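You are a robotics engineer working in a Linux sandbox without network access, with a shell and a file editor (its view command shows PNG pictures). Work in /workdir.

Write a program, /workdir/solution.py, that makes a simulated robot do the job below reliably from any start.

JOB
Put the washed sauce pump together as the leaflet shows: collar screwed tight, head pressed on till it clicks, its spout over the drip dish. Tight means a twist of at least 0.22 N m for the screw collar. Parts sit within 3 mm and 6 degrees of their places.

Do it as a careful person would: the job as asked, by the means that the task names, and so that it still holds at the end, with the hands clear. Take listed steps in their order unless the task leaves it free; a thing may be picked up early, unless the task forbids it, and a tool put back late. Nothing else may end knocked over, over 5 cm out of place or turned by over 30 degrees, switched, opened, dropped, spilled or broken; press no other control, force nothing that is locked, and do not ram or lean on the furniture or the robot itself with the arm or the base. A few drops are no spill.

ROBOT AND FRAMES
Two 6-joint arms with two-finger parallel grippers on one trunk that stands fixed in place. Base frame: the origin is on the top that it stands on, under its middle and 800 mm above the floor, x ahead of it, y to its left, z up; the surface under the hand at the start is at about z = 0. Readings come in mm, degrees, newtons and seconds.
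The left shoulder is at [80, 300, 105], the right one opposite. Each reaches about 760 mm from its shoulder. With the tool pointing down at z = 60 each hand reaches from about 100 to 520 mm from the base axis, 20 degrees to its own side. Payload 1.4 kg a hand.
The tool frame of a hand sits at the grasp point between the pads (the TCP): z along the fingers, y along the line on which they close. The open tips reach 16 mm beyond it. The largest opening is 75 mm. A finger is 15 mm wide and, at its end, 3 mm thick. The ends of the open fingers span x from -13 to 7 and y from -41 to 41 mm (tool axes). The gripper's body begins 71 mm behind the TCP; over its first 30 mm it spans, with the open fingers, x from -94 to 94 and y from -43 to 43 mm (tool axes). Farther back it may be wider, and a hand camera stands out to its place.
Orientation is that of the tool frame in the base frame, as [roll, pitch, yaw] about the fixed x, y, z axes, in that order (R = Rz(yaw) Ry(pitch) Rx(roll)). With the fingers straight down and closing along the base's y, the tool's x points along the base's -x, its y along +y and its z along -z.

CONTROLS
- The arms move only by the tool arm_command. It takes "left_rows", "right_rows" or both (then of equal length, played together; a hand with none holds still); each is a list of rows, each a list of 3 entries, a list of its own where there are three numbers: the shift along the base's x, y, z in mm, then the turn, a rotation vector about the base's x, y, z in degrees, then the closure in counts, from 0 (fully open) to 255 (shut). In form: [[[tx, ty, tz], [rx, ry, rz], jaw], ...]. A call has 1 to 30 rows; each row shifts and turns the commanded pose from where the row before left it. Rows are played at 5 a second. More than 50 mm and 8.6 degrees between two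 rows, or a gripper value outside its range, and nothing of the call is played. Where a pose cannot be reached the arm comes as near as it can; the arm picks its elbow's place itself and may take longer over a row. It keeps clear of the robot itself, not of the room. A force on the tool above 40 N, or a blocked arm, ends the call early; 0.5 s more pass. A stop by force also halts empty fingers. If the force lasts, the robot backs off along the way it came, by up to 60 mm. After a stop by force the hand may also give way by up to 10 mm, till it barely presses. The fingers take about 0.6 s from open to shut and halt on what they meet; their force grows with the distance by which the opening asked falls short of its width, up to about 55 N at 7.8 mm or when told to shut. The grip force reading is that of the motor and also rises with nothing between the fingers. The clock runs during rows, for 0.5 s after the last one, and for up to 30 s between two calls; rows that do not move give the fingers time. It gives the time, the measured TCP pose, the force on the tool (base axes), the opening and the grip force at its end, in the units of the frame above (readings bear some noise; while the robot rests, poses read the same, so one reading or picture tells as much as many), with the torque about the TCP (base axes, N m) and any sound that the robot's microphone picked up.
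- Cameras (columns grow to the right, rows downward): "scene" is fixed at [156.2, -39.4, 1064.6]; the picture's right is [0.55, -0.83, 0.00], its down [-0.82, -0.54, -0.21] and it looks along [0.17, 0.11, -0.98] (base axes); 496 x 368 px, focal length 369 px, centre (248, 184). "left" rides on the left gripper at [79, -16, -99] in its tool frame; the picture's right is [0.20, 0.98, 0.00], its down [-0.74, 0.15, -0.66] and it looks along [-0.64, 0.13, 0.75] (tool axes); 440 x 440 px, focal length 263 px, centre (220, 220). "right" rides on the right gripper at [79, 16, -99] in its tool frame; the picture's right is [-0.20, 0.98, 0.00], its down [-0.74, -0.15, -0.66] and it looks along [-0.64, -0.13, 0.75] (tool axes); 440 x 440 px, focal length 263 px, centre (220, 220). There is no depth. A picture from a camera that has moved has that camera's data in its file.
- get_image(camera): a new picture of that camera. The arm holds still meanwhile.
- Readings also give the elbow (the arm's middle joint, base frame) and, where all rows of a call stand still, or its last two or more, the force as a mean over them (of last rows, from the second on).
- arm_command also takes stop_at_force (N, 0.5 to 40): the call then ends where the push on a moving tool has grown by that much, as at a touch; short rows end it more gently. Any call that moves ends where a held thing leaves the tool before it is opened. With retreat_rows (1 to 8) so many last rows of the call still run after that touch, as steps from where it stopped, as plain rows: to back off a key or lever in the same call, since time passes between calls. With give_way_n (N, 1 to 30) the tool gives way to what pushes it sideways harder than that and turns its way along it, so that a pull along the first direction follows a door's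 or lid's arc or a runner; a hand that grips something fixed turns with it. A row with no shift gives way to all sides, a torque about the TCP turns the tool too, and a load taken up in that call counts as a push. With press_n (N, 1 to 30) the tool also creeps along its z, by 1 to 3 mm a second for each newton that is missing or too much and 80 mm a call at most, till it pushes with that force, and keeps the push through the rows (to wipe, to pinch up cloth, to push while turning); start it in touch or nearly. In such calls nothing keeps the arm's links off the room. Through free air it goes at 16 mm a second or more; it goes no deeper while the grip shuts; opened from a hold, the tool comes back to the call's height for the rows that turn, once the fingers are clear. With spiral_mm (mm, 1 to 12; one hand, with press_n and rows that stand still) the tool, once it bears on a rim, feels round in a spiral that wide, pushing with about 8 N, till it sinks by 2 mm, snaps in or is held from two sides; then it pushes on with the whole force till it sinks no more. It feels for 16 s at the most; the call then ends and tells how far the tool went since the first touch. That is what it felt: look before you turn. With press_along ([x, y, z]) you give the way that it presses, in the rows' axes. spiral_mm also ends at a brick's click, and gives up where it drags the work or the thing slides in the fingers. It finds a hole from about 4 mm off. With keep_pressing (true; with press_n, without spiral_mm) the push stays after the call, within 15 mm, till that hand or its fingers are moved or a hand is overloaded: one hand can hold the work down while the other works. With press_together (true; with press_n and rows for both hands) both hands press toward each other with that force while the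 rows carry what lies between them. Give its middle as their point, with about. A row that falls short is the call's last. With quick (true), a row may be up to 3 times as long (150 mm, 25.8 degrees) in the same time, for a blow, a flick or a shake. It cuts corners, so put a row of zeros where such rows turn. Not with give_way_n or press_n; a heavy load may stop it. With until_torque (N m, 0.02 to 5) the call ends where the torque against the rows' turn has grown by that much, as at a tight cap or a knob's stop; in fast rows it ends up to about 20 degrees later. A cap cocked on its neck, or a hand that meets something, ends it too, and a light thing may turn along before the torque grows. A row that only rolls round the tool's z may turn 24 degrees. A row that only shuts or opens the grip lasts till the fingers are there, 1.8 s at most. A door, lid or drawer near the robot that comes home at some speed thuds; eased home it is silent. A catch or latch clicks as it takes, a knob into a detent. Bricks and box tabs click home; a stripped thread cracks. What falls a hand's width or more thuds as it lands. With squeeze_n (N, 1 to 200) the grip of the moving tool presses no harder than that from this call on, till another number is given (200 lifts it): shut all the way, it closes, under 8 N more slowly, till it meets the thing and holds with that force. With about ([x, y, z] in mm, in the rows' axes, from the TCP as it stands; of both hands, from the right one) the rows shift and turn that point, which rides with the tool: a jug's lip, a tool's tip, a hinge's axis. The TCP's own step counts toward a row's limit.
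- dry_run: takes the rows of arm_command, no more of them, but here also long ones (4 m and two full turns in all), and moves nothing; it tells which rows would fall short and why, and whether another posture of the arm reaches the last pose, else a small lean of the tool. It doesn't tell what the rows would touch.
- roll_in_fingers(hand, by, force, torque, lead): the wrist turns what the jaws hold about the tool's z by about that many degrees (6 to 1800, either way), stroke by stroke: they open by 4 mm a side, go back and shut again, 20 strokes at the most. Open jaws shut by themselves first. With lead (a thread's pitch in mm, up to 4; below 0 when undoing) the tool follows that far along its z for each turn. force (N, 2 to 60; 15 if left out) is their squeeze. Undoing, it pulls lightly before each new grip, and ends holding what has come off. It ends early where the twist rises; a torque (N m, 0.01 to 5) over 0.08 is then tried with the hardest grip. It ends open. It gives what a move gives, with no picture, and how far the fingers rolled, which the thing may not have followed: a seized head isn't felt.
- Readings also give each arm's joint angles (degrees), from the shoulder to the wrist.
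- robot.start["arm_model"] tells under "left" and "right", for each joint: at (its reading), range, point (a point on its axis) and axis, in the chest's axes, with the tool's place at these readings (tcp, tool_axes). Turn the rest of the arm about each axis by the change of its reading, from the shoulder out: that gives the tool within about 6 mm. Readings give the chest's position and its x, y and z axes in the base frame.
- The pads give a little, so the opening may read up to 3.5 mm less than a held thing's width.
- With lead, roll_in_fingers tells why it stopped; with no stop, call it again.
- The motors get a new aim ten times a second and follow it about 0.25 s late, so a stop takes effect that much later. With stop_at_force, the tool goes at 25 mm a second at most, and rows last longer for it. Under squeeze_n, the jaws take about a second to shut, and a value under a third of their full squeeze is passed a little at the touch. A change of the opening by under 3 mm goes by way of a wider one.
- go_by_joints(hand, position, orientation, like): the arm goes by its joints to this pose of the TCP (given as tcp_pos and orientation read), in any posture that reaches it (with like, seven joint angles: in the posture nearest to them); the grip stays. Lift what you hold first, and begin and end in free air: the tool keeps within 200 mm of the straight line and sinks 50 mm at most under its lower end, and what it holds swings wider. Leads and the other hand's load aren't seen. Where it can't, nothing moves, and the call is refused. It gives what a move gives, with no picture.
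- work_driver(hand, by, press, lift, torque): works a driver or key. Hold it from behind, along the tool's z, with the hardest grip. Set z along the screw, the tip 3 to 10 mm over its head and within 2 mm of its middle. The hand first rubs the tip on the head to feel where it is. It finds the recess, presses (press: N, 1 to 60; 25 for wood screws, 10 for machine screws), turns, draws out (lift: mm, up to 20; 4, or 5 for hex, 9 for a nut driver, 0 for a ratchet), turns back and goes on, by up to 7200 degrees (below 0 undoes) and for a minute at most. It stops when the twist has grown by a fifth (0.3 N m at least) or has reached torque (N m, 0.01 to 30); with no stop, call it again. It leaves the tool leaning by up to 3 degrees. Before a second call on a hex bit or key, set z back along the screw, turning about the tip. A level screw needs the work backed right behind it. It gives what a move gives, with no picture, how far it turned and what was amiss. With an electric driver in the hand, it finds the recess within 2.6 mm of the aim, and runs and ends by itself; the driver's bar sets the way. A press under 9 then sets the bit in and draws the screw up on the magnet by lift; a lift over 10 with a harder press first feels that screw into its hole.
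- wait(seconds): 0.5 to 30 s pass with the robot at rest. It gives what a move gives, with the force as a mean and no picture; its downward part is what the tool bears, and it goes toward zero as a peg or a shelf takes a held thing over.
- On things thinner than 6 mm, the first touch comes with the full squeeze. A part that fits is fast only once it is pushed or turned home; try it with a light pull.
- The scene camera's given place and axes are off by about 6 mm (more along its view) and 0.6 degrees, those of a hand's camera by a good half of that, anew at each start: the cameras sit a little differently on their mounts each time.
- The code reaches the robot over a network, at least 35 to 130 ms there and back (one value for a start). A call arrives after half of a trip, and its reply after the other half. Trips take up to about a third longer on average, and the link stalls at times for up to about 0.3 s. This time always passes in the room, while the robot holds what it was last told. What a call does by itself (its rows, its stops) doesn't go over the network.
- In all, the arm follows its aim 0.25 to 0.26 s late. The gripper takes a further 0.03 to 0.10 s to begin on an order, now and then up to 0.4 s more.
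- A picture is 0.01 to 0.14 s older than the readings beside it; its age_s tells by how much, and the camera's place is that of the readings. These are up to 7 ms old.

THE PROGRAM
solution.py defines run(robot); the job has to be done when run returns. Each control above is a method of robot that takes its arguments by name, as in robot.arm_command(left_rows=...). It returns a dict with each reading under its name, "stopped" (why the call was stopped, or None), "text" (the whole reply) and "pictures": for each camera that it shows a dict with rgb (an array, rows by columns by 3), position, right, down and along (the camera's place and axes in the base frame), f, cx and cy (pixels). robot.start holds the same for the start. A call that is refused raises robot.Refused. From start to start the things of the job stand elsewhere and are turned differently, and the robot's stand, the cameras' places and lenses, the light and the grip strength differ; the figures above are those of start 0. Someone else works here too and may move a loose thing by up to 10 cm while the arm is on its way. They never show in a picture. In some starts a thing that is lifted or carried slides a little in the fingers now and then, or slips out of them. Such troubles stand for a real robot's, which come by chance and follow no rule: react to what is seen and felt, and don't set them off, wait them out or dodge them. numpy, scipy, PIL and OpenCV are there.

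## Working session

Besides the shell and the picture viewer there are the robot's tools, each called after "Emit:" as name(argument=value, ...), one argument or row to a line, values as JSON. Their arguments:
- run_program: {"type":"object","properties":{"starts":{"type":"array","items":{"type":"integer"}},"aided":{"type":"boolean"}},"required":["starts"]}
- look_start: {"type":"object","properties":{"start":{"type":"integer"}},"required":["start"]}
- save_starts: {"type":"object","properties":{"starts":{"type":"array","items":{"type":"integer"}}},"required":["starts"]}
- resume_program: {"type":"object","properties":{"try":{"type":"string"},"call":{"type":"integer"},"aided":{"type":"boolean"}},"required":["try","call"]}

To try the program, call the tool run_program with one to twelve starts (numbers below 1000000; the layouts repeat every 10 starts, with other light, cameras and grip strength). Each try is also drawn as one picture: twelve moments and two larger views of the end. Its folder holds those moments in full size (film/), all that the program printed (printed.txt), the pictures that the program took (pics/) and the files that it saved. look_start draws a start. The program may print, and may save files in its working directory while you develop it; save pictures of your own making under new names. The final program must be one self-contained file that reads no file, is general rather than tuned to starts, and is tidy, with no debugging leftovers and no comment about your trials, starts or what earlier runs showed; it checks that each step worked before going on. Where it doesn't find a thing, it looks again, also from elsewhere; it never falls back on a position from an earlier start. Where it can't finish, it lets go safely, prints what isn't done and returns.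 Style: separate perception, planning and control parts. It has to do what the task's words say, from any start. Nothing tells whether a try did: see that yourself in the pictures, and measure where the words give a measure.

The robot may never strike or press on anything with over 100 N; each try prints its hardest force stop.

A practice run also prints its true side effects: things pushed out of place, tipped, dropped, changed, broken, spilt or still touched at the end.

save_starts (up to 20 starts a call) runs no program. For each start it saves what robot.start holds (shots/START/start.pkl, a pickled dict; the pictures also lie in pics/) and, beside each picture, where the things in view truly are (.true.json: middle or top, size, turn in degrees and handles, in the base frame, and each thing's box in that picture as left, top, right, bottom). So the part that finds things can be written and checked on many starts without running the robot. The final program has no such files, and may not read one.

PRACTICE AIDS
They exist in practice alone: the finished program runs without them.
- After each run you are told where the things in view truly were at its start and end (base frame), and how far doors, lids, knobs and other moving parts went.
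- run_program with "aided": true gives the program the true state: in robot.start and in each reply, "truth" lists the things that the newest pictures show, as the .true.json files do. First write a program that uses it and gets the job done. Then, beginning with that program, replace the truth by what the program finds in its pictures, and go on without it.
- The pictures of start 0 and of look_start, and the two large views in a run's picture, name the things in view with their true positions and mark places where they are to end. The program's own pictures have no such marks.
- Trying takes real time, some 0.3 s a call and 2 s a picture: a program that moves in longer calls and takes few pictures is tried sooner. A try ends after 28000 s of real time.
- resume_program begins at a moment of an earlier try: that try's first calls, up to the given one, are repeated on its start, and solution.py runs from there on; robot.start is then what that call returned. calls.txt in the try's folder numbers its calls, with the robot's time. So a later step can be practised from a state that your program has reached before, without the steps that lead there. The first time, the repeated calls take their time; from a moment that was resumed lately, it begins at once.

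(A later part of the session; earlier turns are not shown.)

```bash
cd /workdir/dev; cat src/80_job.py
```

```text
# =====================================================================================
# The job
# =====================================================================================

class GiveUp(Trouble):
    """Trying again would not help."""


class Lost(Trouble):
    """A thing is not where it was thought to be."""

    def __init__(self, name):
        super().__init__(f"the {name} is not where it was")
        self.name = name


@dataclass
class Hold:
    """A part in a hand, on its way to a seat in the frame of `base` (None: the table)."""
    belief: Belief
    name: str
    hand: str
    grip: Grip
    base: str = None
    seat: Pose = None
    over_stem: bool = False
    mishaps: int = 0

    def seat_pose(self):
        """The seat's place, with the axes of the base; for a part that goes over the stem, right below its top."""
        seat = self.belief.pose(self.base) @ Pose(self.seat.p)
        if self.over_stem:
            x, y, z = seat.local(self.belief.pose("piston")(STEM_TOP * UP))
            seat = seat @ Pose((x, y, z - HEAD_DEPTH if self.name == "head" else 0))
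        return seat

    def tool_at(self, height):
        """The tool pose that has the part so far above its seat."""
        return self.seat_pose() @ Pose(height * UP, self.seat.R) @ self.belief.value[self.name].inv()

    def offset(self):
        return self.seat_pose().inv() @ self.belief.pose(self.name) @ Pose(R=self.seat.R.T)

    def gripped(self):
        return self.belief.gaps[self.hand] > self.grip.width / 2

    def slide(self, size):
        """How the part may have slid between the pads."""
        return size ** 2 * spread((3, 0.3, 3), (1, 6, 1)), self.grip.height * UP


def nudge(name, shift, rise, tilt, turn):
    """How a thing may have been upset: by mm across and up, by degrees of tilt and turn."""
    return {name: (spread((shift, shift, rise), (tilt, tilt, turn)), SHAPES[name].middle)}


STAND_NUDGE = nudge("stand", 4, 0.7, 0.7, 3)
SUNK_PARTS = ("ball", "spring")
COLLAR_TWIST, COLLAR_TWIST_READ = 0.44, 0.33


class Job:
    def __init__(self, robot):
        self.robot, self.hold, self.grasps_tried = robot, None, []
        scene = robot.start["pictures"]["scene"]
        axes = Rotation.from_matrix(np.c_[scene["right"], scene["down"], scene["along"]]).as_matrix()
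        self.belief = Belief({hand: read_joints(robot.start, hand) for hand in HANDS}, Pose(scene["position"], axes))
        self.arms = Arms(robot, self.belief)

    # ---------------------------------------------------------------------- looking

    def look(self, camera, upsets=None):
        return self.belief.look(self.arms.shoot(camera).picture(), upsets)

    def free_hands(self):
        return [hand for hand in HANDS if self.hold is None or hand != self.hold.hand]

    def tour(self, views, floor):
        """Takes a picture from each (hand, readings) that can be got to, one arm after the other."""
        shots = []
        for hand in HANDS:
            postures = [q for viewer, q in views if viewer == hand]
            while postures:
                postures.sort(key=lambda q: -norm((q - self.belief.joints[hand]) * JOINT_EFFORT))
                goal = postures.pop()
                with suppress(NoWay, Stopped):
                    self.arms.park(other_hand(hand), floor)
                    self.arms.travel(hand, goal, FULL_OPENING, floor)
                    shots.append(self.arms.shoot(hand))
        return shots

    def begin(self):
        """Measures the hand cameras against the fingers and gets the arms out of the scene camera's view."""
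        for hand in HANDS:
            picture = self.robot.start["pictures"][hand]
            self.belief.see_fingers(Picture(hand, picture, picture["rgb"]))
        for hand in HANDS:
            self.arms.rise(hand)

    def survey(self):
        """Finds the board, the arms' errors, the stand and the parts."""
        belief, shots = self.belief, [self.arms.shoot("scene")]
        if not find_board(belief, shots[0]):
            raise Trouble("the drying board does not show")
        rim = belief.pose("board")(BOARD_PLATE.outline(UP)[0][::3])
        overviews = {hand: plan_survey(belief, [hand], rim, 3, SURVEY_Z, (260, 420), 0) for hand in HANDS}
        for view in overviews["left"]:
            for shot in self.tour([view], SURVEY_Z):
                belief.see_board_roughly(shot.board_picture())
                shots.append(shot)
        closer = plan_survey(belief, HANDS, work_area(belief, 20), 12, SURVEY_Z, (170, 320), 0)
        survey = Survey(belief, shots + self.tour(overviews["right"] + closer, SURVEY_Z))
        survey.calibrate()
        for name in survey.find(SOUGHT, work_area(belief, TILE)):
            self.search(name)

    def search(self, name):
        """Looks for a thing on the table: near where it last was, if that is known, and then everywhere.

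        Till it is found, the arms keep clear of its last place.
        """
        belief, floor = self.belief, SURVEY_Z
        last = belief.pose(name).p if name in belief.value else None
        if name == "stand":
            floor = max([floor] + [belief.pose(thing)(SHAPES[thing].cloud)[:, 2].max() for thing in belief.things()])
        for seed, (around, count) in enumerate(((last, 6), (None, 12), (None, 16)), 1):
            views = plan_survey(belief, self.free_hands(), work_area(belief, 20, around), count, floor,
                                (170, floor + 170), seed)
            survey = Survey(belief, self.tour(views, floor) + [self.arms.shoot("scene")])
            if not survey.find([name], work_area(belief, TILE, around)):
                return
        raise GiveUp(f"the {name} cannot be found")

    def inspect(self, name):
        """Whether a thing shows about where it is thought to be, from any of several sides."""
        belief = self.belief
        target = belief.pose(name)(SHAPES[name].middle)
        for turn, hand in zip(rad([180, 270, 90, 0]), 4 * self.free_hands()[::-1]):
            side = unit(spin(2, turn)[:, 0] + 0.7 * UP)
            with suppress(NoWay, Stopped):
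                self.arms.park(other_hand(hand))
                self.arms.travel(hand, plan_view(belief, hand, name, target, lambda away: 4 * away @ side), FULL_OPENING)
                if self.look(hand, {**STAND_NUDGE, **nudge(name, 6, 6, 6, 10)})[name]:
                    return True
        return False

    def watch(self, hold, *cameras):
        """Measures the held part anew, with all else in view. Tells whether the stand may still be where it was."""
        if not hold.gripped():
            raise Trouble(f"the {hold.name} has slipped out")
        self.belief.loosen(hold.name, spread((0.3, 0.1, 0.3), (0.2, 0.5, 0.2)), hold.grip.height * UP)
        verdicts = []
        for camera in cameras:
            picture = self.arms.shoot(camera).picture()
            seen = self.belief.look(picture, {hold.name: hold.slide(1), **STAND_NUDGE})
            if seen[hold.name] is False and camera == hold.hand:
                self.belief.follow(picture, hold.name, hold.slide(3))
                self.belief.see(picture, hold.name)
            verdicts += [seen[name] for name in ("stand", "lid") if self.belief.root(name) == "stand"]
        return any(verdicts) or False not in verdicts

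    # ---------------------------------------------------------------------- picking

    def take(self, name, grasp):
        """Closes a hand on a part, after looking at it twice on the way."""
        belief, arms, hand, grip = self.belief, self.arms, grasp.hand, grasp.grip
        arms.park(other_hand(hand))
        arms.travel(hand, belief.readings_for(hand, backed(belief.pose(name) @ grasp.tool, STAND_OFF)), grip.opening)
        belief.loosen(name, spread((0.7, 0.7, 0.3), 0.3), SHAPES[name].middle)
        self.confirm(name, hand)
        arms.steer(hand, backed(belief.pose(name) @ grasp.tool, 22))
        self.confirm(name, hand)
        tool = belief.pose(name) @ grasp.tool
        arms.creep(hand, tool, 5)
        for limit in (8, 5, 4):
            miss = norm(tool.p - belief.pose(hand).p)
            if miss > limit:
                arms.relax(hand)
                raise Lost(name)
            if miss < 1.3 or limit == 4:
                break
            arms.correct(hand, tool)
        arms.jaws(hand, grip.width + 6, grip.width, grip.width - 6, 0, 0)
        if not grip.width - 6 < belief.gaps[hand] < grip.width + 3:
            raise Lost(name)
        self.hold = Hold(belief, name, hand, grip)
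        belief.clasp(name, hand, grip.height * UP, grip.squares)

    def confirm(self, name, hand):
        """Measures a loose part from the hand that is about to take it. Raises Lost if it has gone."""
        picture = self.arms.shoot(hand).picture()
        if not self.belief.look(picture, nudge(name, 4, 0.5, 0.5, 4))[name] and \
                shows(View(picture, self.belief, name), name, self.belief.pose(name)) is False:
            raise Lost(name)

    def lift(self, hold, least):
        """Raises the part, and out of its seat if it is in there."""
        shift, axis = seat_error(self.belief, hold.name)[0], UP
        if norm(shift[:2]) < 15:
            part = PARTS[hold.name]
            least, axis = max(least, part.entry + HOVER + 5 - shift[2]), self.belief.pose(part.base).axis
        self.arms.creep(hold.hand, self.arms.told(hold.hand).moved(least * axis), 8)

    # ---------------------------------------------------------------------- placing

    def bring(self, hold, base, seat, entry, drop, symmetry):
        """Carries the part to above its seat, turned the way that suits the arm best."""
        belief, hand = self.belief, hold.hand
        seats = seat @ Pose(np.zeros((symmetry, 3)), spin(2, HEADINGS[::ROUND // symmetry]))
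        tools = belief.pose(base) @ seats @ belief.value[hold.name].inv()
        merits = place_merits(Room(belief, hand, [hold.name], parked=True), hold.grip, tools,
                              belief.pose(base).axis, entry, drop) - 30 * tools.R[:, 2, 1] ** 2
        if not np.isfinite(merits.max()):
            raise NoWay(f"the {hold.name} cannot be put in place as it is held")
        hold.base, hold.seat, hold.over_stem = base, seats[merits.argmax()], bool(base) and PARTS[hold.name].over_stem
        self.arms.park(other_hand(hand))
        self.arms.travel(hand, belief.readings_for(hand, hold.tool_at(entry + HOVER + 12)))

    def post_observer(self, hold, entry, drop):
        """Sets the other hand's camera to look at the seat from the side. Gives the cameras that can see it."""
        belief, hand, other = self.belief, hold.hand, other_hand(hold.hand)
        target = hold.seat_pose()(max(entry, drop) * UP + (0, 0, 5))
        own = unit((belief.pose(hand + " camera").p - target)[:2])
        tools = [hold.tool_at(entry + HOVER + 12), hold.tool_at(drop), backed(hold.tool_at(drop), BACK_OFF)]
        busy = [arm_balls(hand, inverse(hand, tool)[0], FULL_OPENING) for tool in tools]

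        def prefer(away):
            return -2.5 * np.abs(unit(away[:, :2]) @ own) - 3 * np.abs(away[:, 2] - 0.45)

        with suppress(NoWay):
            self.arms.travel(other, plan_view(belief, other, hold.name, target, prefer, busy), FULL_OPENING)
            return hand, other
        return hand, "scene"

    def align(self, hold, height, cameras):
        """Holds the part right above its seat."""
        self.arms.steer(hold.hand, hold.tool_at(height))
        self.watch(hold, *cameras)
        for share in (1 / 2, 1 / 3, 1 / 3, 1 / 3):
            self.arms.steer(hold.hand, hold.tool_at(height), share)
            if share < 0.5 and norm(hold.offset().p[:2]) < 1.2:
                return

    def sink(self, hold, height, enough, step=2.5):
        """Lowers the part toward `height`; tells whether it got down to `enough`."""
        axis = hold.seat_pose().axis
        self.arms.creep(hold.hand, hold.tool_at(height), step)
        for _ in range(2):
            if hold.offset().p[2] > enough:
                self.arms.correct(hold.hand, hold.tool_at(height).moved(-axis), np.eye(3) - 0.7 * np.outer(axis, axis))
        return hold.offset().p[2] <= enough

    def circle(self, hold, height, enough):
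        """Feels for the opening in widening circles, bearing lightly on its rim."""
        middle = forward(hold.hand, self.belief.readings_for(hold.hand, hold.tool_at(height)))
        round_trip = spin(2, np.linspace(0, 2 * np.pi, 11))[:, :, 0] @ hold.seat_pose().R.T
        for radius in (2.5, 4, 5.5):
            q = inverse(hold.hand, middle.moved(radius * round_trip))[0]
            self.arms.play(hold.hand, np.vstack([q, q[:-1].mean(0)]))
            if hold.offset().p[2] <= enough:
                return True
        return False

    def enter(self, hold, entry, drop, cameras):
        """Gets the part past the rim that it meets at `entry`."""
        depth = max(entry - 8, drop - 2)
        for attempt in range(3):
            self.align(hold, entry + HOVER, cameras)
            if self.sink(hold, depth, entry - 4) or (attempt and self.circle(hold, depth - 2, entry - 4)):
                return
            self.belief.loosen("stand", spread(0.4, 0.2))
            self.arms.creep(hold.hand, hold.tool_at(entry + HOVER), 5)
            if not self.watch(hold, *cameras):
                raise Lost("stand")
        raise Trouble(f"the {hold.name} does not go in")

    def release(self, hold):
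        self.belief.attach(hold.name, hold.base)
        self.hold = None
        self.arms.let_go(hold.hand)

    def insert(self, hold):
        belief, name, part = self.belief, hold.name, PARTS[hold.name]
        self.bring(hold, part.base, Pose(part.seat), part.entry, part.drop, part.symmetry)
        belief.loosen("stand", spread(0.3, 0.15))
        cameras = self.post_observer(hold, part.entry, part.drop)
        if not self.watch(hold, *cameras):
            raise Lost("stand")
        if part.drop > part.entry:
            self.align(hold, part.drop + HOVER, cameras)
        else:
            self.enter(hold, part.entry, part.drop, cameras)
        if name == "head":
            self.press_head(hold, cameras)
        else:
            hold.over_stem = False
            self.sink(hold, part.drop or -5, part.drop + 2.5, 4 if part.drop else 3)
            self.watch(hold, *cameras)
        self.release(hold)
        self.expect_seated(hold)
        if name not in SUNK_PARTS:
            seen = [self.look(camera, {**STAND_NUDGE, **nudge(name, 2, 7, 3, 3)})[name] for camera in cameras]
            if False in seen and not any(seen):
                raise Lost(name)

    def expect_seated(self, hold):
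        """Updates the belief for a part that has left the fingers at or above its seat."""
        belief, name = self.belief, hold.name
        belief.loosen("stand", spread(0.5, 0.3))
        if name == "collar":
            belief.put("piston", Pose(PARTS["piston"].seat), spread((0.5, 0.5, 1.5), (1.2, 1.2, 0)), "barrel")
        if hold.offset().p[2] > 8:
            belief.put(name, hold.seat, spread((0.5, 0.5, 3), (1, 1, 1)), hold.base)
        tilt = 3 if name == "piston" else 1
        belief.loosen(name, spread((0.7, 0.7, 1.5), (tilt, tilt, 1)), (0, 0, 6))
        if name in SUNK_PARTS:
            belief.drop(name)

    def seated(self, name):
        """Whether a part is in its place, as last seen. The ball and the spring are there when they have sunk in."""
        if name not in self.belief.value:
            return True
        shift, tilt, turn = seat_error(self.belief, name)
        if name == "head":
            return self.hold is None and norm(shift[:2]) < 8 and ("snap" in self.arms.sounds or shift[2] < 2)
        lowest = -11 if name == "collar" else -3.5
        return self.hold is None and norm(shift[:2]) < 3.5 and lowest < shift[2] < 3.5 and \
            max(tilt, abs(turn)) < rad(9 if name == "piston" else 4.5)

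    def set_down(self, hold, spot):
        self.bring(hold, None, spot, 6, 0, ROUND if PARTS[hold.name].symmetry == ROUND else 1)
        self.align(hold, HOVER + 3, [hold.hand])
        self.sink(hold, -2, 1)
        self.release(hold)
        self.belief.loosen(hold.name, spread((1.5, 1.5, 1), (2, 2, 3)), SHAPES[hold.name].middle)
        self.look(hold.hand)

    def fit(self, name):
        """Gets one part onto its seat, by way of a stopover if need be."""
        for _ in range(4):
            if self.seated(name):
                if name in self.belief.value:
                    self.belief.attach(name, PARTS[name].base)
                self.grasps_tried = []
                return
            spot = None
            if self.hold is None:
                grasp, spot = plan_transfer(self.belief, name, self.grasps_tried)
                self.grasps_tried.append(grasp)
                self.take(name, grasp)
                self.lift(self.hold, LIFT)
                self.watch(self.hold, grasp.hand)
            if spot is None:
                self.insert(self.hold)
            else:
                self.set_down(self.hold, spot)
                self.grasps_tried.pop()
        raise Trouble(f"the {name} does not sit right")

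    # ---------------------------------------------------------------------- collar and head

    def screw_collar(self):
        """Turns the collar down stroke by stroke till it withstands the twist."""
        belief, arms, grip = self.belief, self.arms, PARTS["collar"].grips[0]
        hand, lean, first, last = plan_strokes(belief, grip)

        def tool(heading, sunk=0.0):
            axis = belief.pose("lid") @ Pose((0, 0, belief.value["collar"].p[2] - sunk))
            R = tool_axes(heading, lean)
            return axis @ Pose(grip.height * UP - R @ (grip.pad_x, 0, grip.bite), R)

        def arc(a, b, sunk=0.0):
            return np.array([belief.readings_for(hand, tool(a + t * (b - a), sunk))
                             for t in eased(abs(b - a) / rad(7.5))])

        def heading():
            local = belief.pose("lid").R.T @ belief.pose(hand).R[:, 1]
            return last + wrap(np.arctan2(-local[0], local[1]) - last)

        arms.park(other_hand(hand))
        arms.travel(hand, belief.readings_for(hand, backed(tool(first), BACK_OFF)), FULL_OPENING)
        self.look(hand, STAND_NUDGE)
        arms.steer(hand, tool(first))
        for _ in range(int(rad(2000) / (first - last))):
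            arms.jaws(hand, grip.width + 6, 0, 0)
            if abs(belief.gaps[hand] - grip.width + 2) > 4:
                raise Lost("collar")
            arms.play(hand, belief.readings_for(hand, tool(first, 6))[None])
            resists = arms.turn(hand, arc(first, last, 6), 0.3)
            belief.loosen("stand", spread(0.5, (0.2, 0.2, 1)))
            belief.loosen("collar", spread((0.3, 0.3, 1), (0.5, 0.5, 0)))
            self.look(hand, nudge("stand", 6, 0.5, 0.5, 15))
            if resists and belief.value["collar"].p[2] > COLLAR_TIGHT_Z + 4:
                arms.turn(hand, arc(heading(), first, 3), 0.5)
            elif resists and self.tighten(hand, heading):
                arms.let_go(hand)
                return
            arms.jaws(hand, grip.width, FULL_OPENING, FULL_OPENING)
            arms.settle(hand, arc(heading(), first))
        raise Trouble("the collar does not screw down")

    def tighten(self, hand, heading):
        """Twists the collar harder than it must be. Tells whether it withstands that, as measured."""
        axis, middle, tight = self.belief.pose("lid").axis, self.belief.pose("collar")(12 * UP), False
        for _ in range(8):
            before = heading()
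            self.arms.bear(hand, middle, -2 * axis, -COLLAR_TWIST * axis)
            tight = before - heading() < rad(1) and -self.arms.exerted(hand, middle)[1] @ axis > COLLAR_TWIST_READ
            if tight:
                break
        self.arms.relax(hand)
        return tight

    def press_head(self, hold, cameras):
        """Presses harder and harder along the stem till the head clicks."""
        arms, axis = self.arms, hold.seat_pose().axis
        arms.sounds = ""
        for force in (5, 10, 14, 17, 20, 23, 26):
            if "snap" not in arms.sounds:
                arms.bear(hold.hand, self.belief.pose("head")(15 * UP), -force * axis)
        arms.relax(hold.hand)
        self.watch(hold, *cameras)
        if "snap" not in arms.sounds and hold.offset().p[2] > HEAD_CATCH / 3:
            raise Trouble("the head does not click")

    def aim_spout(self):
        """Turns the head on its stem till the spout is over the dish."""
        belief, part = self.belief, PARTS["head"]
        for _ in range(3):
            if abs(seat_error(belief, "head")[2]) < rad(3):
                return
            grasp, _ = plan_transfer(belief, "head", self.grasps_tried)
            self.take("head", grasp)
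            hold = self.hold
            hold.base, hold.seat = part.base, Pose(belief.pose(part.base).local(belief.pose("head").p))
            for _ in range(2):
                self.arms.steer(hold.hand, hold.tool_at(0))
                self.watch(hold, hold.hand)
            self.release(hold)
            self.expect_seated(hold)
            if not self.look(hold.hand, {**STAND_NUDGE, **nudge("head", 1, 1, 1, 6)})["head"]:
                raise Lost("head")
        raise Trouble("the spout does not stay over the dish")

    # ---------------------------------------------------------------------- the whole

    def recover(self, trouble):
        """Gets back to a state from which the step can be tried anew."""
        belief, hold = self.belief, self.hold
        if hold is not None and not hold.gripped():
            trouble = self.note_slip(hold)
        elif hold is not None and hold.name == "head" and "snap" in self.arms.sounds and hold.base:
            self.release(hold)
        elif hold is not None:
            hold.mishaps += 1
            with suppress(NoWay):
                self.lift(hold, 10)
            if isinstance(trouble, NoWay) or hold.mishaps > 1:
                self.set_down(hold, plan_rest(belief, hold.name, hold.hand, hold.grip))
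        elif "board" in belief.value:
            with suppress(NoWay):
                self.arms.let_go(self.arms.last_moved)
        if isinstance(trouble, Lost) and trouble.name in belief.value:
            if belief.root(trouble.name) != "stand" or not self.inspect(trouble.name):
                self.search(trouble.name)

    def note_slip(self, hold):
        """A part has left the fingers: it is on its seat if it fell right above that, else somewhere below."""
        above_seat = hold.base is not None and norm(hold.offset().p[:2]) < 6
        self.belief.attach(hold.name, hold.base if above_seat else None)
        self.hold = None
        if above_seat:
            self.expect_seated(hold)
        self.arms.jaws(hold.hand, hold.grip.width)
        with suppress(NoWay):
            self.arms.let_go(hold.hand)
        return Lost(hold.name)

    def persist(self, step, *arguments):
        """Does a step, and recovers and tries anew after each mishap."""
        trouble = None
        for _ in range(7):
            try:
                if trouble is not None:
                    self.recover(trouble)
                return step(*arguments)
            except GiveUp:
                raise
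            except Trouble as mishap:
                trouble = mishap
        raise trouble

    def finish(self):
        """Puts down whatever is still held and gets the hands clear."""
        hold = self.hold
        with suppress(Trouble):
            if hold is not None and hold.gripped():
                self.lift(hold, 10)
                self.set_down(hold, plan_rest(self.belief, hold.name, hold.hand, hold.grip))
        for hand in (self.arms.last_moved, other_hand(self.arms.last_moved)):
            with suppress(Trouble):
                if self.arms.opening[hand] == 0:
                    self.arms.let_go(hand)
            with suppress(Trouble):
                self.arms.park(hand)

    def run(self):
        steps = [("find the parts", self.survey)]
        for name in PARTS:
            steps.append((f"fit the {name}", self.fit, name))
            steps += [("screw the collar tight", self.screw_collar)] * (name == "collar")
        steps.append(("turn the spout over the dish", self.aim_spout))
        try:
            self.begin()
            while steps:
                self.persist(*steps[0][1:])
                steps.pop(0)
        except Trouble as trouble:
            print(f"Stopped: {trouble}. Not done: {', '.join(step[0] for step in steps)}.")
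        if "board" in self.belief.value:
            self.finish()


def run(robot):
    Job(robot).run()
```

```bash
cd /workdir/dev; cat src/10_base.py src/20_shapes.py
```

```text
"""Puts the sauce pump together: dish, lid, barrel, ball, spring, piston, collar, head.

Lengths are in mm and angles in radians, unless a name or a comment says degrees.
"""
import copy
from contextlib import suppress
from dataclasses import dataclass
from functools import cached_property, lru_cache

import cv2
import numpy as np
from scipy.interpolate import interp1d
from scipy.sparse.csgraph import dijkstra
from scipy.spatial import ConvexHull
from scipy.spatial.distance import cdist
from scipy.spatial.transform import Rotation

cv2.setNumThreads(1)
rad, norm = np.radians, np.linalg.norm
UP = np.array([0.0, 0.0, 1.0])
HANDS = ("left", "right")


class Trouble(Exception):
    """A step did not work out."""


# =====================================================================================
# Geometry
# =====================================================================================

def spin(axis, angle):
    """Rotation matrices about the x (0), y (1) or z (2) axis."""
    angle = np.asarray(angle, float)
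    i, j = (axis + 1) % 3, (axis + 2) % 3
    R = np.zeros(angle.shape + (3, 3))
    R[..., axis, axis] = 1
    R[..., i, i] = R[..., j, j] = np.cos(angle)
    R[..., j, i] = np.sin(angle)
    R[..., i, j] = -R[..., j, i]
    return R


def exp(vector):
    return Rotation.from_rotvec(vector).as_matrix()


def log(R):
    return Rotation.from_matrix(R).as_rotvec()


def unit(v):
    return v / np.maximum(norm(v, axis=-1, keepdims=True), 1e-9)


def skew(v):
    return np.array([[0, -v[2], v[1]], [v[2], 0, -v[0]], [-v[1], v[0], 0]])


def wrap(angle, period=2 * np.pi):
    return (angle + period / 2) % period - period / 2


def swing(a, b):
    """The shortest rotation that takes direction a to direction b."""
    axis = np.cross(a, b)
    return exp(unit(axis) * np.arctan2(norm(axis), a @ b))


class Pose:
    """A rigid motion, or an array of them."""

    def __init__(self, p=(0, 0, 0), R=np.eye(3)):
        self.p, self.R = np.asarray(p, float), np.asarray(R, float)

    def __matmul__(self, other):
        return Pose(self.p + (self.R @ other.p[..., None])[..., 0], self.R @ other.R)

    def __getitem__(self, i):
        return Pose(self.p[i], self.R[i])

    def __call__(self, points):
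        points = np.asarray(points, float)
        return points @ np.swapaxes(self.R, -1, -2) + (self.p[..., None, :] if points.ndim > 1 else self.p)

    def local(self, points):
        return (points - self.p) @ self.R

    def inv(self):
        back = np.swapaxes(self.R, -1, -2)
        return Pose(-(back @ self.p[..., None])[..., 0], back)

    def moved(self, shift):
        return Pose(self.p + shift, self.R)

    def nudged(self, twist):
        return Pose(self.p + twist[:3], exp(twist[3:]) @ self.R)

    def twist_from(self, other):
        return np.r_[self.p - other.p, log(self.R @ other.R.T)]

    @property
    def axis(self):
        return self.R[..., 2]

    @property
    def yaw(self):
        return np.arctan2(self.R[1, 0], self.R[0, 0])


def standing(x, y, z, yaw=0.0):
    return Pose((x, y, z), spin(2, yaw))


def carry_twist(arm):
    """Turns a twist about one point into the same twist about a point `arm` away."""
    A = np.eye(6)
    A[:3, 3:] = -skew(arm)
    return A


def spread(shift, turn_degrees):
    """Covariance of a pose, from standard deviations along and about the axes."""
    return np.diag(np.r_[np.ones(3) * shift, np.ones(3) * rad(turn_degrees)] ** 2)


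# =====================================================================================
# The arms: joints count from an upright upper arm, right-handed about z, y, y, y, z, x
# =====================================================================================

ARM_BASE = {"left": np.array([60.0, 300, 105]), "right": np.array([60.0, -300, 105])}
JOINT_AXES = (2, 1, 1, 1, 2, 0)
LINKS = np.array([[20, 0, 0], [0, 0, 264], [245, 0, 60], [74, 0, 0], [0, 0, 0], [166.25, 0, -44]])
JOINT_LOW = rad([-148, -88, -66, -88, -88, -118])
JOINT_HIGH = rad([148, 118, 85, 88, 88, 118])
FULL_OPENING = 75.0


def camera_mount(hand):
    side = 1 if hand == "left" else -1
    right, along = unit(np.array([[0.203 * side, 0.979, 0], [-0.642, 0.133 * side, 0.755]]))
    down = unit(np.cross(along, right))
    return Pose((79, -16 * side, -99), np.c_[np.cross(down, along), down, along])


MOUNT = {hand: camera_mount(hand) for hand in HANDS}


def chain(hand, q, links=LINKS):
    """The joints' points and axes, and the pose of the tool."""
    q = np.asarray(q)
    p, R = np.broadcast_to(ARM_BASE[hand], q.shape[:-1] + (3,)), np.eye(3)
    points, axes = [], []
    for j, axis in enumerate(JOINT_AXES):
        R = R @ spin(axis, q[..., j])
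        points.append(p)
        axes.append(R[..., axis])
        p = p + R @ links[j]
    return np.stack(points, -2), np.stack(axes, -2), Pose(p, R @ spin(1, np.pi / 2))


def forward(hand, q):
    return chain(hand, q)[2]


def inverse(hand, tool):
    """Joint angles for tool poses, and their room to the nearest limit (below 0: out of reach)."""
    wrist = tool.p - tool.R @ np.array([-LINKS[5, 2], 0, LINKS[5, 0]]) - ARM_BASE[hand]
    turn = np.arctan2(wrist[..., 1], wrist[..., 0])
    M = spin(2, -turn) @ tool.R @ spin(1, -np.pi / 2)
    pitch = np.arctan2(-M[..., 2, 0], M[..., 0, 0])
    out = np.hypot(wrist[..., 0], wrist[..., 1]) - LINKS[0, 0] - LINKS[3, 0] * np.cos(pitch)
    up = wrist[..., 2] + LINKS[3, 0] * np.sin(pitch)
    upper, fore = LINKS[1, 2], norm(LINKS[2])
    bend = np.arccos(np.clip((out ** 2 + up ** 2 - upper ** 2 - fore ** 2) / (2 * upper * fore), -1, 1))
    shoulder = np.arctan2(out, up) - np.arctan2(fore * np.sin(bend), upper + fore * np.cos(bend))
    elbow = bend - np.arctan2(LINKS[2, 0], LINKS[2, 2])
    q = np.stack([turn, shoulder, elbow, pitch - shoulder - elbow, np.arcsin(np.clip(M[..., 1, 0], -1, 1)),
                  np.arctan2(-M[..., 1, 2], M[..., 1, 1])], -1)
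    return q, np.minimum(q - JOINT_LOW, JOINT_HIGH - q).min(-1)


def wrist_reach(hand, q):
    """How far the wrist stands out from the arm's upright axis. Near 0, a small move may swing the whole arm."""
    wrist = chain(hand, q)[0][..., 4, :] - ARM_BASE[hand]
    return wrist[..., 0] * np.cos(q[..., 0]) + wrist[..., 1] * np.sin(q[..., 0])


def gravity_torques(points, axes, tool):
    """What the arm's own weight asks of each joint, in N m."""
    centres = np.array([(points[1] + points[2]) / 2, (points[2] + points[3]) / 2, (points[3] + points[4]) / 2,
                        points[4], points[4] + 75 * tool.axis])
    weights = np.array([14.4, 9.6, 4.6, 3.9, 6.9])
    moments = [weights[max(j - 1, 0):] @ (centres[max(j - 1, 0):] - points[j]) for j in range(6)]
    return (np.cross(moments, -UP) * axes).sum(1) / 1000


def tool_axes(heading, lean):
    """Fingers down, the camera behind them as seen along `heading`; a lean below 0 lowers the camera."""
    return spin(2, heading) @ spin(1, np.pi + np.asarray(lean))


def read_joints(reply, hand):
    """Joint angles from the tool's pose, which is read more finely than they are."""
    R = Rotation.from_euler("xyz", reply[hand + "_orientation"], degrees=True).as_matrix()
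    return inverse(hand, Pose(reply[hand + "_tcp_pos"], R))[0]



# =====================================================================================
# Models of the things: edges that show in pictures, and solids that hide and collide
# =====================================================================================

class Block:
    """The convex solid around some corners."""

    def __init__(self, corners):
        planes = np.unique(ConvexHull(corners).equations.round(6), axis=0)
        self.normals, self.offsets = planes[:, :3], planes[:, 3]
        self.cloud = np.array(corners, float)
        if len(corners) <= 16:
            self.cloud = np.unique((self.cloud[:, None] + self.cloud).reshape(-1, 3) / 2, axis=0)

    def distance(self, points):
        return (points @ self.normals.T + self.offsets).max(-1)

    def crossing(self, points, rays, margin):
        """Where rays from the points enter and leave the solid, in ray lengths."""
        rate = rays @ self.normals.T
        rate = np.where(np.abs(rate) < 1e-9, 1e-9, rate)
        t = (margin - points @ self.normals.T - self.offsets) / rate
        return np.where(rate < 0, t, -np.inf).max(-1), np.where(rate > 0, t, np.inf).min(-1)


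class Drum:
    """An upright cylinder."""

    def __init__(self, radius, low, high, at):
        self.radius, self.low, self.high, self.at = radius, low, high, np.asarray(at, float)
        rim = radius * spin(2, rad(np.arange(0, 360, 30)))[:, :, 0] + (*at, 0)
        self.cloud = np.vstack([rim + z * UP for z in np.linspace(low, high, 2 + int((high - low) / 30))])

    def distance(self, points):
        side = norm(points[..., :2] - self.at, axis=-1) - self.radius
        end = np.maximum(self.low - points[..., 2], points[..., 2] - self.high)
        return np.where((side > 0) & (end > 0), np.hypot(side, end), np.maximum(side, end))

    def crossing(self, points, rays, margin):
        rays = np.where(np.abs(rays) < 1e-9, 1e-9, rays)
        out = points[:, :2] - self.at
        a, b = (rays[:, :2] ** 2).sum(1), (out * rays[:, :2]).sum(1)
        root = np.sqrt(np.maximum(b * b - a * ((out ** 2).sum(1) - (self.radius + margin) ** 2), 0))
        ends = (np.array([[self.low - margin], [self.high + margin]]) - points[:, 2]) / rays[:, 2]
        return np.maximum((-b - root) / a, ends.min(0)), np.minimum((root - b) / a, ends.max(0))


class Shape:
    """A thing in its own frame, whose origin is the middle of its underside.

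    An edge is its points, its directions, and whether the picture is brighter to its left.
    """

    def __init__(self):
        self.edges, self.tubes, self.bulges, self.wires, self.solids = [], [], [], [], []

    def line(self, a, b, step=3.0, bright_left=False):
        a, b = np.array(a, float), np.array(b, float)
        count = max(2, round(norm(b - a) / step))
        self.edges.append((a + np.outer((np.arange(count) + 0.5) / count, b - a), np.tile(unit(b - a), (count, 1)),
                           bright_left))
        return self

    def rectangle(self, width, depth, z, at=(0, 0), trim=0.0, step=4.0, bright=None):
        """`bright` may name the side, "inside" or "outside", that is the brighter."""
        corners = [np.array([at[0] + x * width / 2, at[1] + y * depth / 2, z])
                   for x, y in ((1, 1), (-1, 1), (-1, -1), (1, -1))][::-1 if bright == "outside" else 1]
        for a, b in zip(corners, corners[1:] + corners[:1]):
            self.line(a + trim * unit(b - a), b - trim * unit(b - a), step, bright is not None)
        return self

    def ring(self, radius, z, at=(0, 0)):
        turns = spin(2, np.linspace(0, 2 * np.pi, int(np.clip(2.4 * radius, 16, 48)), endpoint=False))
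        self.edges.append((radius * turns[:, :, 0] + (*at, z), turns[:, :, 1], False))
        return self

    def tube(self, a, b, radius, bright=False):
        self.tubes.append((np.array(a, float), np.array(b, float), radius, bright))
        return self

    def wire(self, path, radius):
        self.wires.append((path, unit(np.gradient(path, axis=0)), radius))
        return self

    def bulge(self, *profile, core=(0, 0)):
        """A convex body whose skin lies, by (radius, height) pairs, round an axis or a rectangular core."""
        ring = spin(2, rad(np.arange(5, 360, 10)))[:, :, 0]
        self.bulges.append(np.vstack([radius * ring + np.sign(ring) * (*core, 0) + z * UP for radius, z in profile]))
        if not any(core):
            self.solids.append(Block(np.vstack([0.97 * radius * ring[::3] + z * UP for radius, z in profile])))
        return self

    def box(self, width, depth, low, high, at=(0, 0), chamfer=0.0):
        self.solids.append(Block([(at[0] + x * (width / 2 - cut), at[1] + y * (depth / 2 - chamfer + cut), z)
                                  for x in (1, -1) for y in (1, -1) for z in (low, high) for cut in {0, chamfer}]))
        return self

    def drum(self, radius, low, high, at=(0, 0)):
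        self.solids.append(Drum(radius, low, high, at))
        return self

    def column(self, radius, low, high):
        return self.drum(radius, low, high).tube(low * UP, high * UP, radius)

    def pipe(self, a, b, radius):
        across = 0.65 * radius * np.array([(1, 1, 0), (1, -1, 0), (-1, 1, 0), (-1, -1, 0)])
        across = across @ swing(UP, unit(np.subtract(b, a))).T
        self.solids.append(Block(np.vstack([a + across, b + across])))
        return self.tube(a, b, radius)

    def outline(self, eye):
        """Points on the edges as seen from `eye`, their directions, their edges, and which are bright to the left."""
        edges = [(points, along, bright and unit(eye - points[0])[2] > 0.5) for points, along, bright in self.edges]
        for a, b, radius, bright in self.tubes:
            along, count = unit(b - a), max(2, int(norm(b - a) / 2.5))
            out = eye - a - along * ((eye - a) @ along)
            near, middle = radius / norm(out), a + np.outer((np.arange(count) + 0.5) / count, b - a)
            for s in (1, -1) * int(near < 1):
                side = near * unit(out) + s * np.sqrt(1 - near ** 2) * np.cross(along, unit(out))
                edges.append((middle + radius * side, np.tile(s * along, (count, 1)), bright))
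        for path, along, radius in self.wires:
            apart = np.abs(np.subtract.outer(range(len(path)), range(len(path)))) > 2
            for s in (1, -1):
                points = path + s * radius * unit(np.cross(along, eye - path))
                crossed = cdist(unit(points - eye), unit(path - eye)) * norm(eye - path.mean(0)) < 2 * radius
                clear = ~(crossed & apart).any(1)
                edges.append((points[clear], along[clear], False))
        for skin in self.bulges:
            view = (skin - eye) @ swing(UP, unit(skin.mean(0) - eye))
            rim = ConvexHull(view[:, :2] / view[:, 2:]).vertices
            rim = np.r_[rim, rim[0]]
            way = np.cumsum(norm(np.diff(view[rim, :2], axis=0, prepend=view[rim[:1], :2]), axis=1))
            points = interp1d(way, skin[rim], axis=0)(np.linspace(0, way[-1], int(12 + way[-1] / 3), endpoint=False))
            edges.append((points, unit(np.roll(points, -1, 0) - np.roll(points, 1, 0)), False))
        points, tangents, bright = zip(*edges)
        owner = np.repeat(np.arange(len(edges)), list(map(len, points)))
        return np.vstack(points), np.vstack(tangents), owner, np.array(bright)[owner]

    def hides(self, points, eye, margin):
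        hidden = np.zeros(len(points), bool)
        for solid in self.solids:
            enter, leave = solid.crossing(points, eye - points, margin)
            hidden |= (leave > np.maximum(enter, 0)) & (enter < 1)
        return hidden

    def distance(self, points):
        return np.min([solid.distance(points) for solid in self.solids], 0)

    @cached_property
    def cloud(self):
        return np.vstack([solid.cloud for solid in self.solids])

    @cached_property
    def middle(self):
        return (self.cloud.min(0) + self.cloud.max(0)) / 2

    @cached_property
    def extent(self):
        return norm(self.cloud - self.middle, axis=1).max()


CLOTH_Z, BOARD_Z, BOARD_SIZE, HEAD_PEG = 48.0, 54.0, 250.0, (-98, -22, 16)
PAN_AT, PAN_TOP, POCKET_AT, PLATE_TOP = (0, 32.0), 100.0, (0, -52.4), 14.5
LABEL = np.array([(-40.2, -14, 42.3), (40.2, -14, 42.3), (40.2, -14, 80), (-40.2, -14, 80)])
LID_PLATE, NECK_TOP = 12.7, 29.0
BARREL_LENGTH, FLANGE, STEM_TOP, HEAD_MOUTH = 88.0, 3.0, 74.5, 4.6


def plate_shape():
    shape = Shape().box(BOARD_SIZE, BOARD_SIZE, 0, 6)
    return shape.rectangle(BOARD_SIZE, BOARD_SIZE, 6, step=7).rectangle(BOARD_SIZE, BOARD_SIZE, 0, step=9)


def board_shape():
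    shape = plate_shape()
    shape.rectangle(41, 41, 36, (92, 85)).ring(14.2, 36, (92, 85)).box(41, 41, 6, 36, (92, 85))
    shape.drum(5.5, 6, 14, (35, -25)).drum(8.5, 6, 8, (92, -25)).box(8, 30, 6, 28, (-48, -22))
    return shape.drum(11, 6, 19, HEAD_PEG[:2]).drum(4, 19, 31, HEAD_PEG[:2])


def stand_shape():
    shape = Shape().rectangle(111.7, 92, PAN_TOP, PAN_AT, 4, bright="inside")
    shape.rectangle(103.9, 84.2, PAN_TOP, PAN_AT, 2, bright="outside")
    shape.box(111.7, 92, 0, PAN_TOP, PAN_AT, 4).box(124, 167, 0, PLATE_TOP)
    shape.rectangle(124, 167, PLATE_TOP, trim=8, step=6).rectangle(72, 50, PLATE_TOP, POCKET_AT, 3)
    for a, b in zip(LABEL, np.roll(LABEL, 1, 0)):
        shape.line(a, b)
    for x in (-51.85, 51.85):
        for y in (PAN_AT[1] - 42, PAN_AT[1] + 42):
            shape.tube((x, y, PLATE_TOP), (x, y, PAN_TOP), 4)
    return shape


def coil_shape(phase):
    """The spring's wire, which shows from near by."""
    windings = np.linspace(0, 7, 170)
    heights = np.interp(windings, (0, 0.8, 6.2, 7), (0.6, 1.1, 38.9, 39.4))
    return Shape().wire(8.4 * spin(2, phase + 2 * np.pi * windings)[:, :, 0] + np.outer(heights, UP), 0.8)


def dish_shape():
    shape = Shape().box(67.6, 47.8, 2, 19, chamfer=5.5)
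    shape.bulge((4.6, 0), (7.7, 3.3), (8, 20), (7.7, 20.7), (7, 21), core=(26.2, 16.4))
    for s in (1, -1):
        shape.tube((-26, 23.3 * s, 20), (26, 23.3 * s, 20), 0.85, bright=True)
        shape.tube((33.2 * s, -16, 20), (33.2 * s, 16, 20), 0.85, bright=True)
    return shape


BOARD_PLATE = plate_shape()
SHAPES = {
    "board": board_shape(),
    "stand": stand_shape(),
    "dish": dish_shape(),
    "lid": Shape().rectangle(116, 96, LID_PLATE).box(116, 96, LID_PLATE - 3, LID_PLATE).box(102, 82, 0, LID_PLATE)
    .ring(19.4, NECK_TOP).ring(13.8, NECK_TOP).column(19.4, LID_PLATE, NECK_TOP),
    "barrel": Shape().ring(18.65, BARREL_LENGTH).ring(10.15, BARREL_LENGTH)
    .drum(18.65, BARREL_LENGTH - FLANGE, BARREL_LENGTH).drum(12, 0, 8).column(13.65, 8, BARREL_LENGTH - FLANGE),
    "ball": Shape().bulge(*[(7.05 * np.cos(a), 7 + 7.05 * np.sin(a)) for a in rad(np.arange(-80, 90, 20))]),
    "spring": Shape().ring(9.3, 39).ring(9.3, 1).column(9.3, 0, 39),
    "piston": Shape().bulge((4.85, 13), (4.85, STEM_TOP - 1.2), (4.1, STEM_TOP))
    .column(9.5, 0, 13).ring(9.5, 13).ring(9.5, 0),
    "collar": Shape().ring(26.15, 19.6).ring(5.7, 19.6).ring(26.15, 0).column(26.15, 0, 19.6),
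    "head": Shape().bulge((13.8, 16.9), (18.2, 21.5), (19.5, 27.9), (18.6, 30), (11, 32.3), (3, 33))
    .column(13.8, HEAD_MOUTH, 16.9).ring(13.8, HEAD_MOUTH)
    .pipe((0, -17, 21), (0, -64.6, 21), 4.85).pipe((0, -70.1, 18.3), (0, -81.9, 5.4), 4.85),
}

CLOSE_UPS = {"spring": [coil_shape(phase) for phase in rad(np.arange(0, 360, 30))]}
RISER_EDGE = -134.0
RISER = Shape().box(700, 1600, -CLOTH_Z, 0, (RISER_EDGE - 6 + 350, 0))


def resting_on(name, *downs):
    """Poses of a part on the ground with one of these directions of its own down, and its middle over the origin."""
    turns = [swing(unit(np.array(down, float)), -UP) for down in downs]
    return [Pose(-np.r_[(R @ SHAPES[name].middle)[:2], (SHAPES[name].cloud @ R[2]).min()], R) for R in turns]


FALLEN = {name: resting_on(name, *downs) for name, downs in {
    "dish": [(0, 0.001, 1)], "barrel": [(1, 0, -0.06)], "spring": [(1, 0, 0)], "piston": [(1, 0, 0.07)],
    "collar": [(0, 0.001, 1), (1, 0, 0)],
    "head": [(0, -0.16, 1), (1, -0.11, -0.25), (-1, -0.11, -0.25), (1, -0.26, 0.28), (-1, -0.26, 0.28)]}.items()}


def finger_outline(gap):
    """The edges of both fingers, in the tool's frame."""
    corners = np.array([(-53, 1.7, -42), (-10.4, 0, 13.7), (7.3, 0, 18.6), (6.3, 2.9, 14.6), (7.3, 6.7, -11.5),
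                        (8.4, 23.5, -55)]) + (0, gap / 2, 0)
    shape = Shape()
    for side in (1, -1):
        ends = corners[0 if gap > 40 else 2:] * (1, side, 1)
        for a, b in zip(ends, ends[1:]):
            shape.line(a + 0.15 * (b - a), a + 0.85 * (b - a), 2.0)
    return shape


@lru_cache(maxsize=None)
def gripper_shape(gap):
    """The bulk of the gripper and its camera, in the tool's frame."""
    shape = Shape().box(110, gap + 50, -100, -56, (-40, 0)).drum(36, -210, -100, (-44, 0))
    levels = [(18, 5, 7.3, 1), (14, -10.4, 7.3, 3), (-11.5, -30, 7.5, 6.7), (-56, -63, 8.4, 23.5)]
    for side in (1, -1):
        for piece in (levels[:3], levels[2:]):
            shape.solids.append(Block([(x, side * (gap / 2 + y), z) for z, far, near, thick in piece
                                       for x in (far, near) for y in (0, thick)]))
    return shape
```

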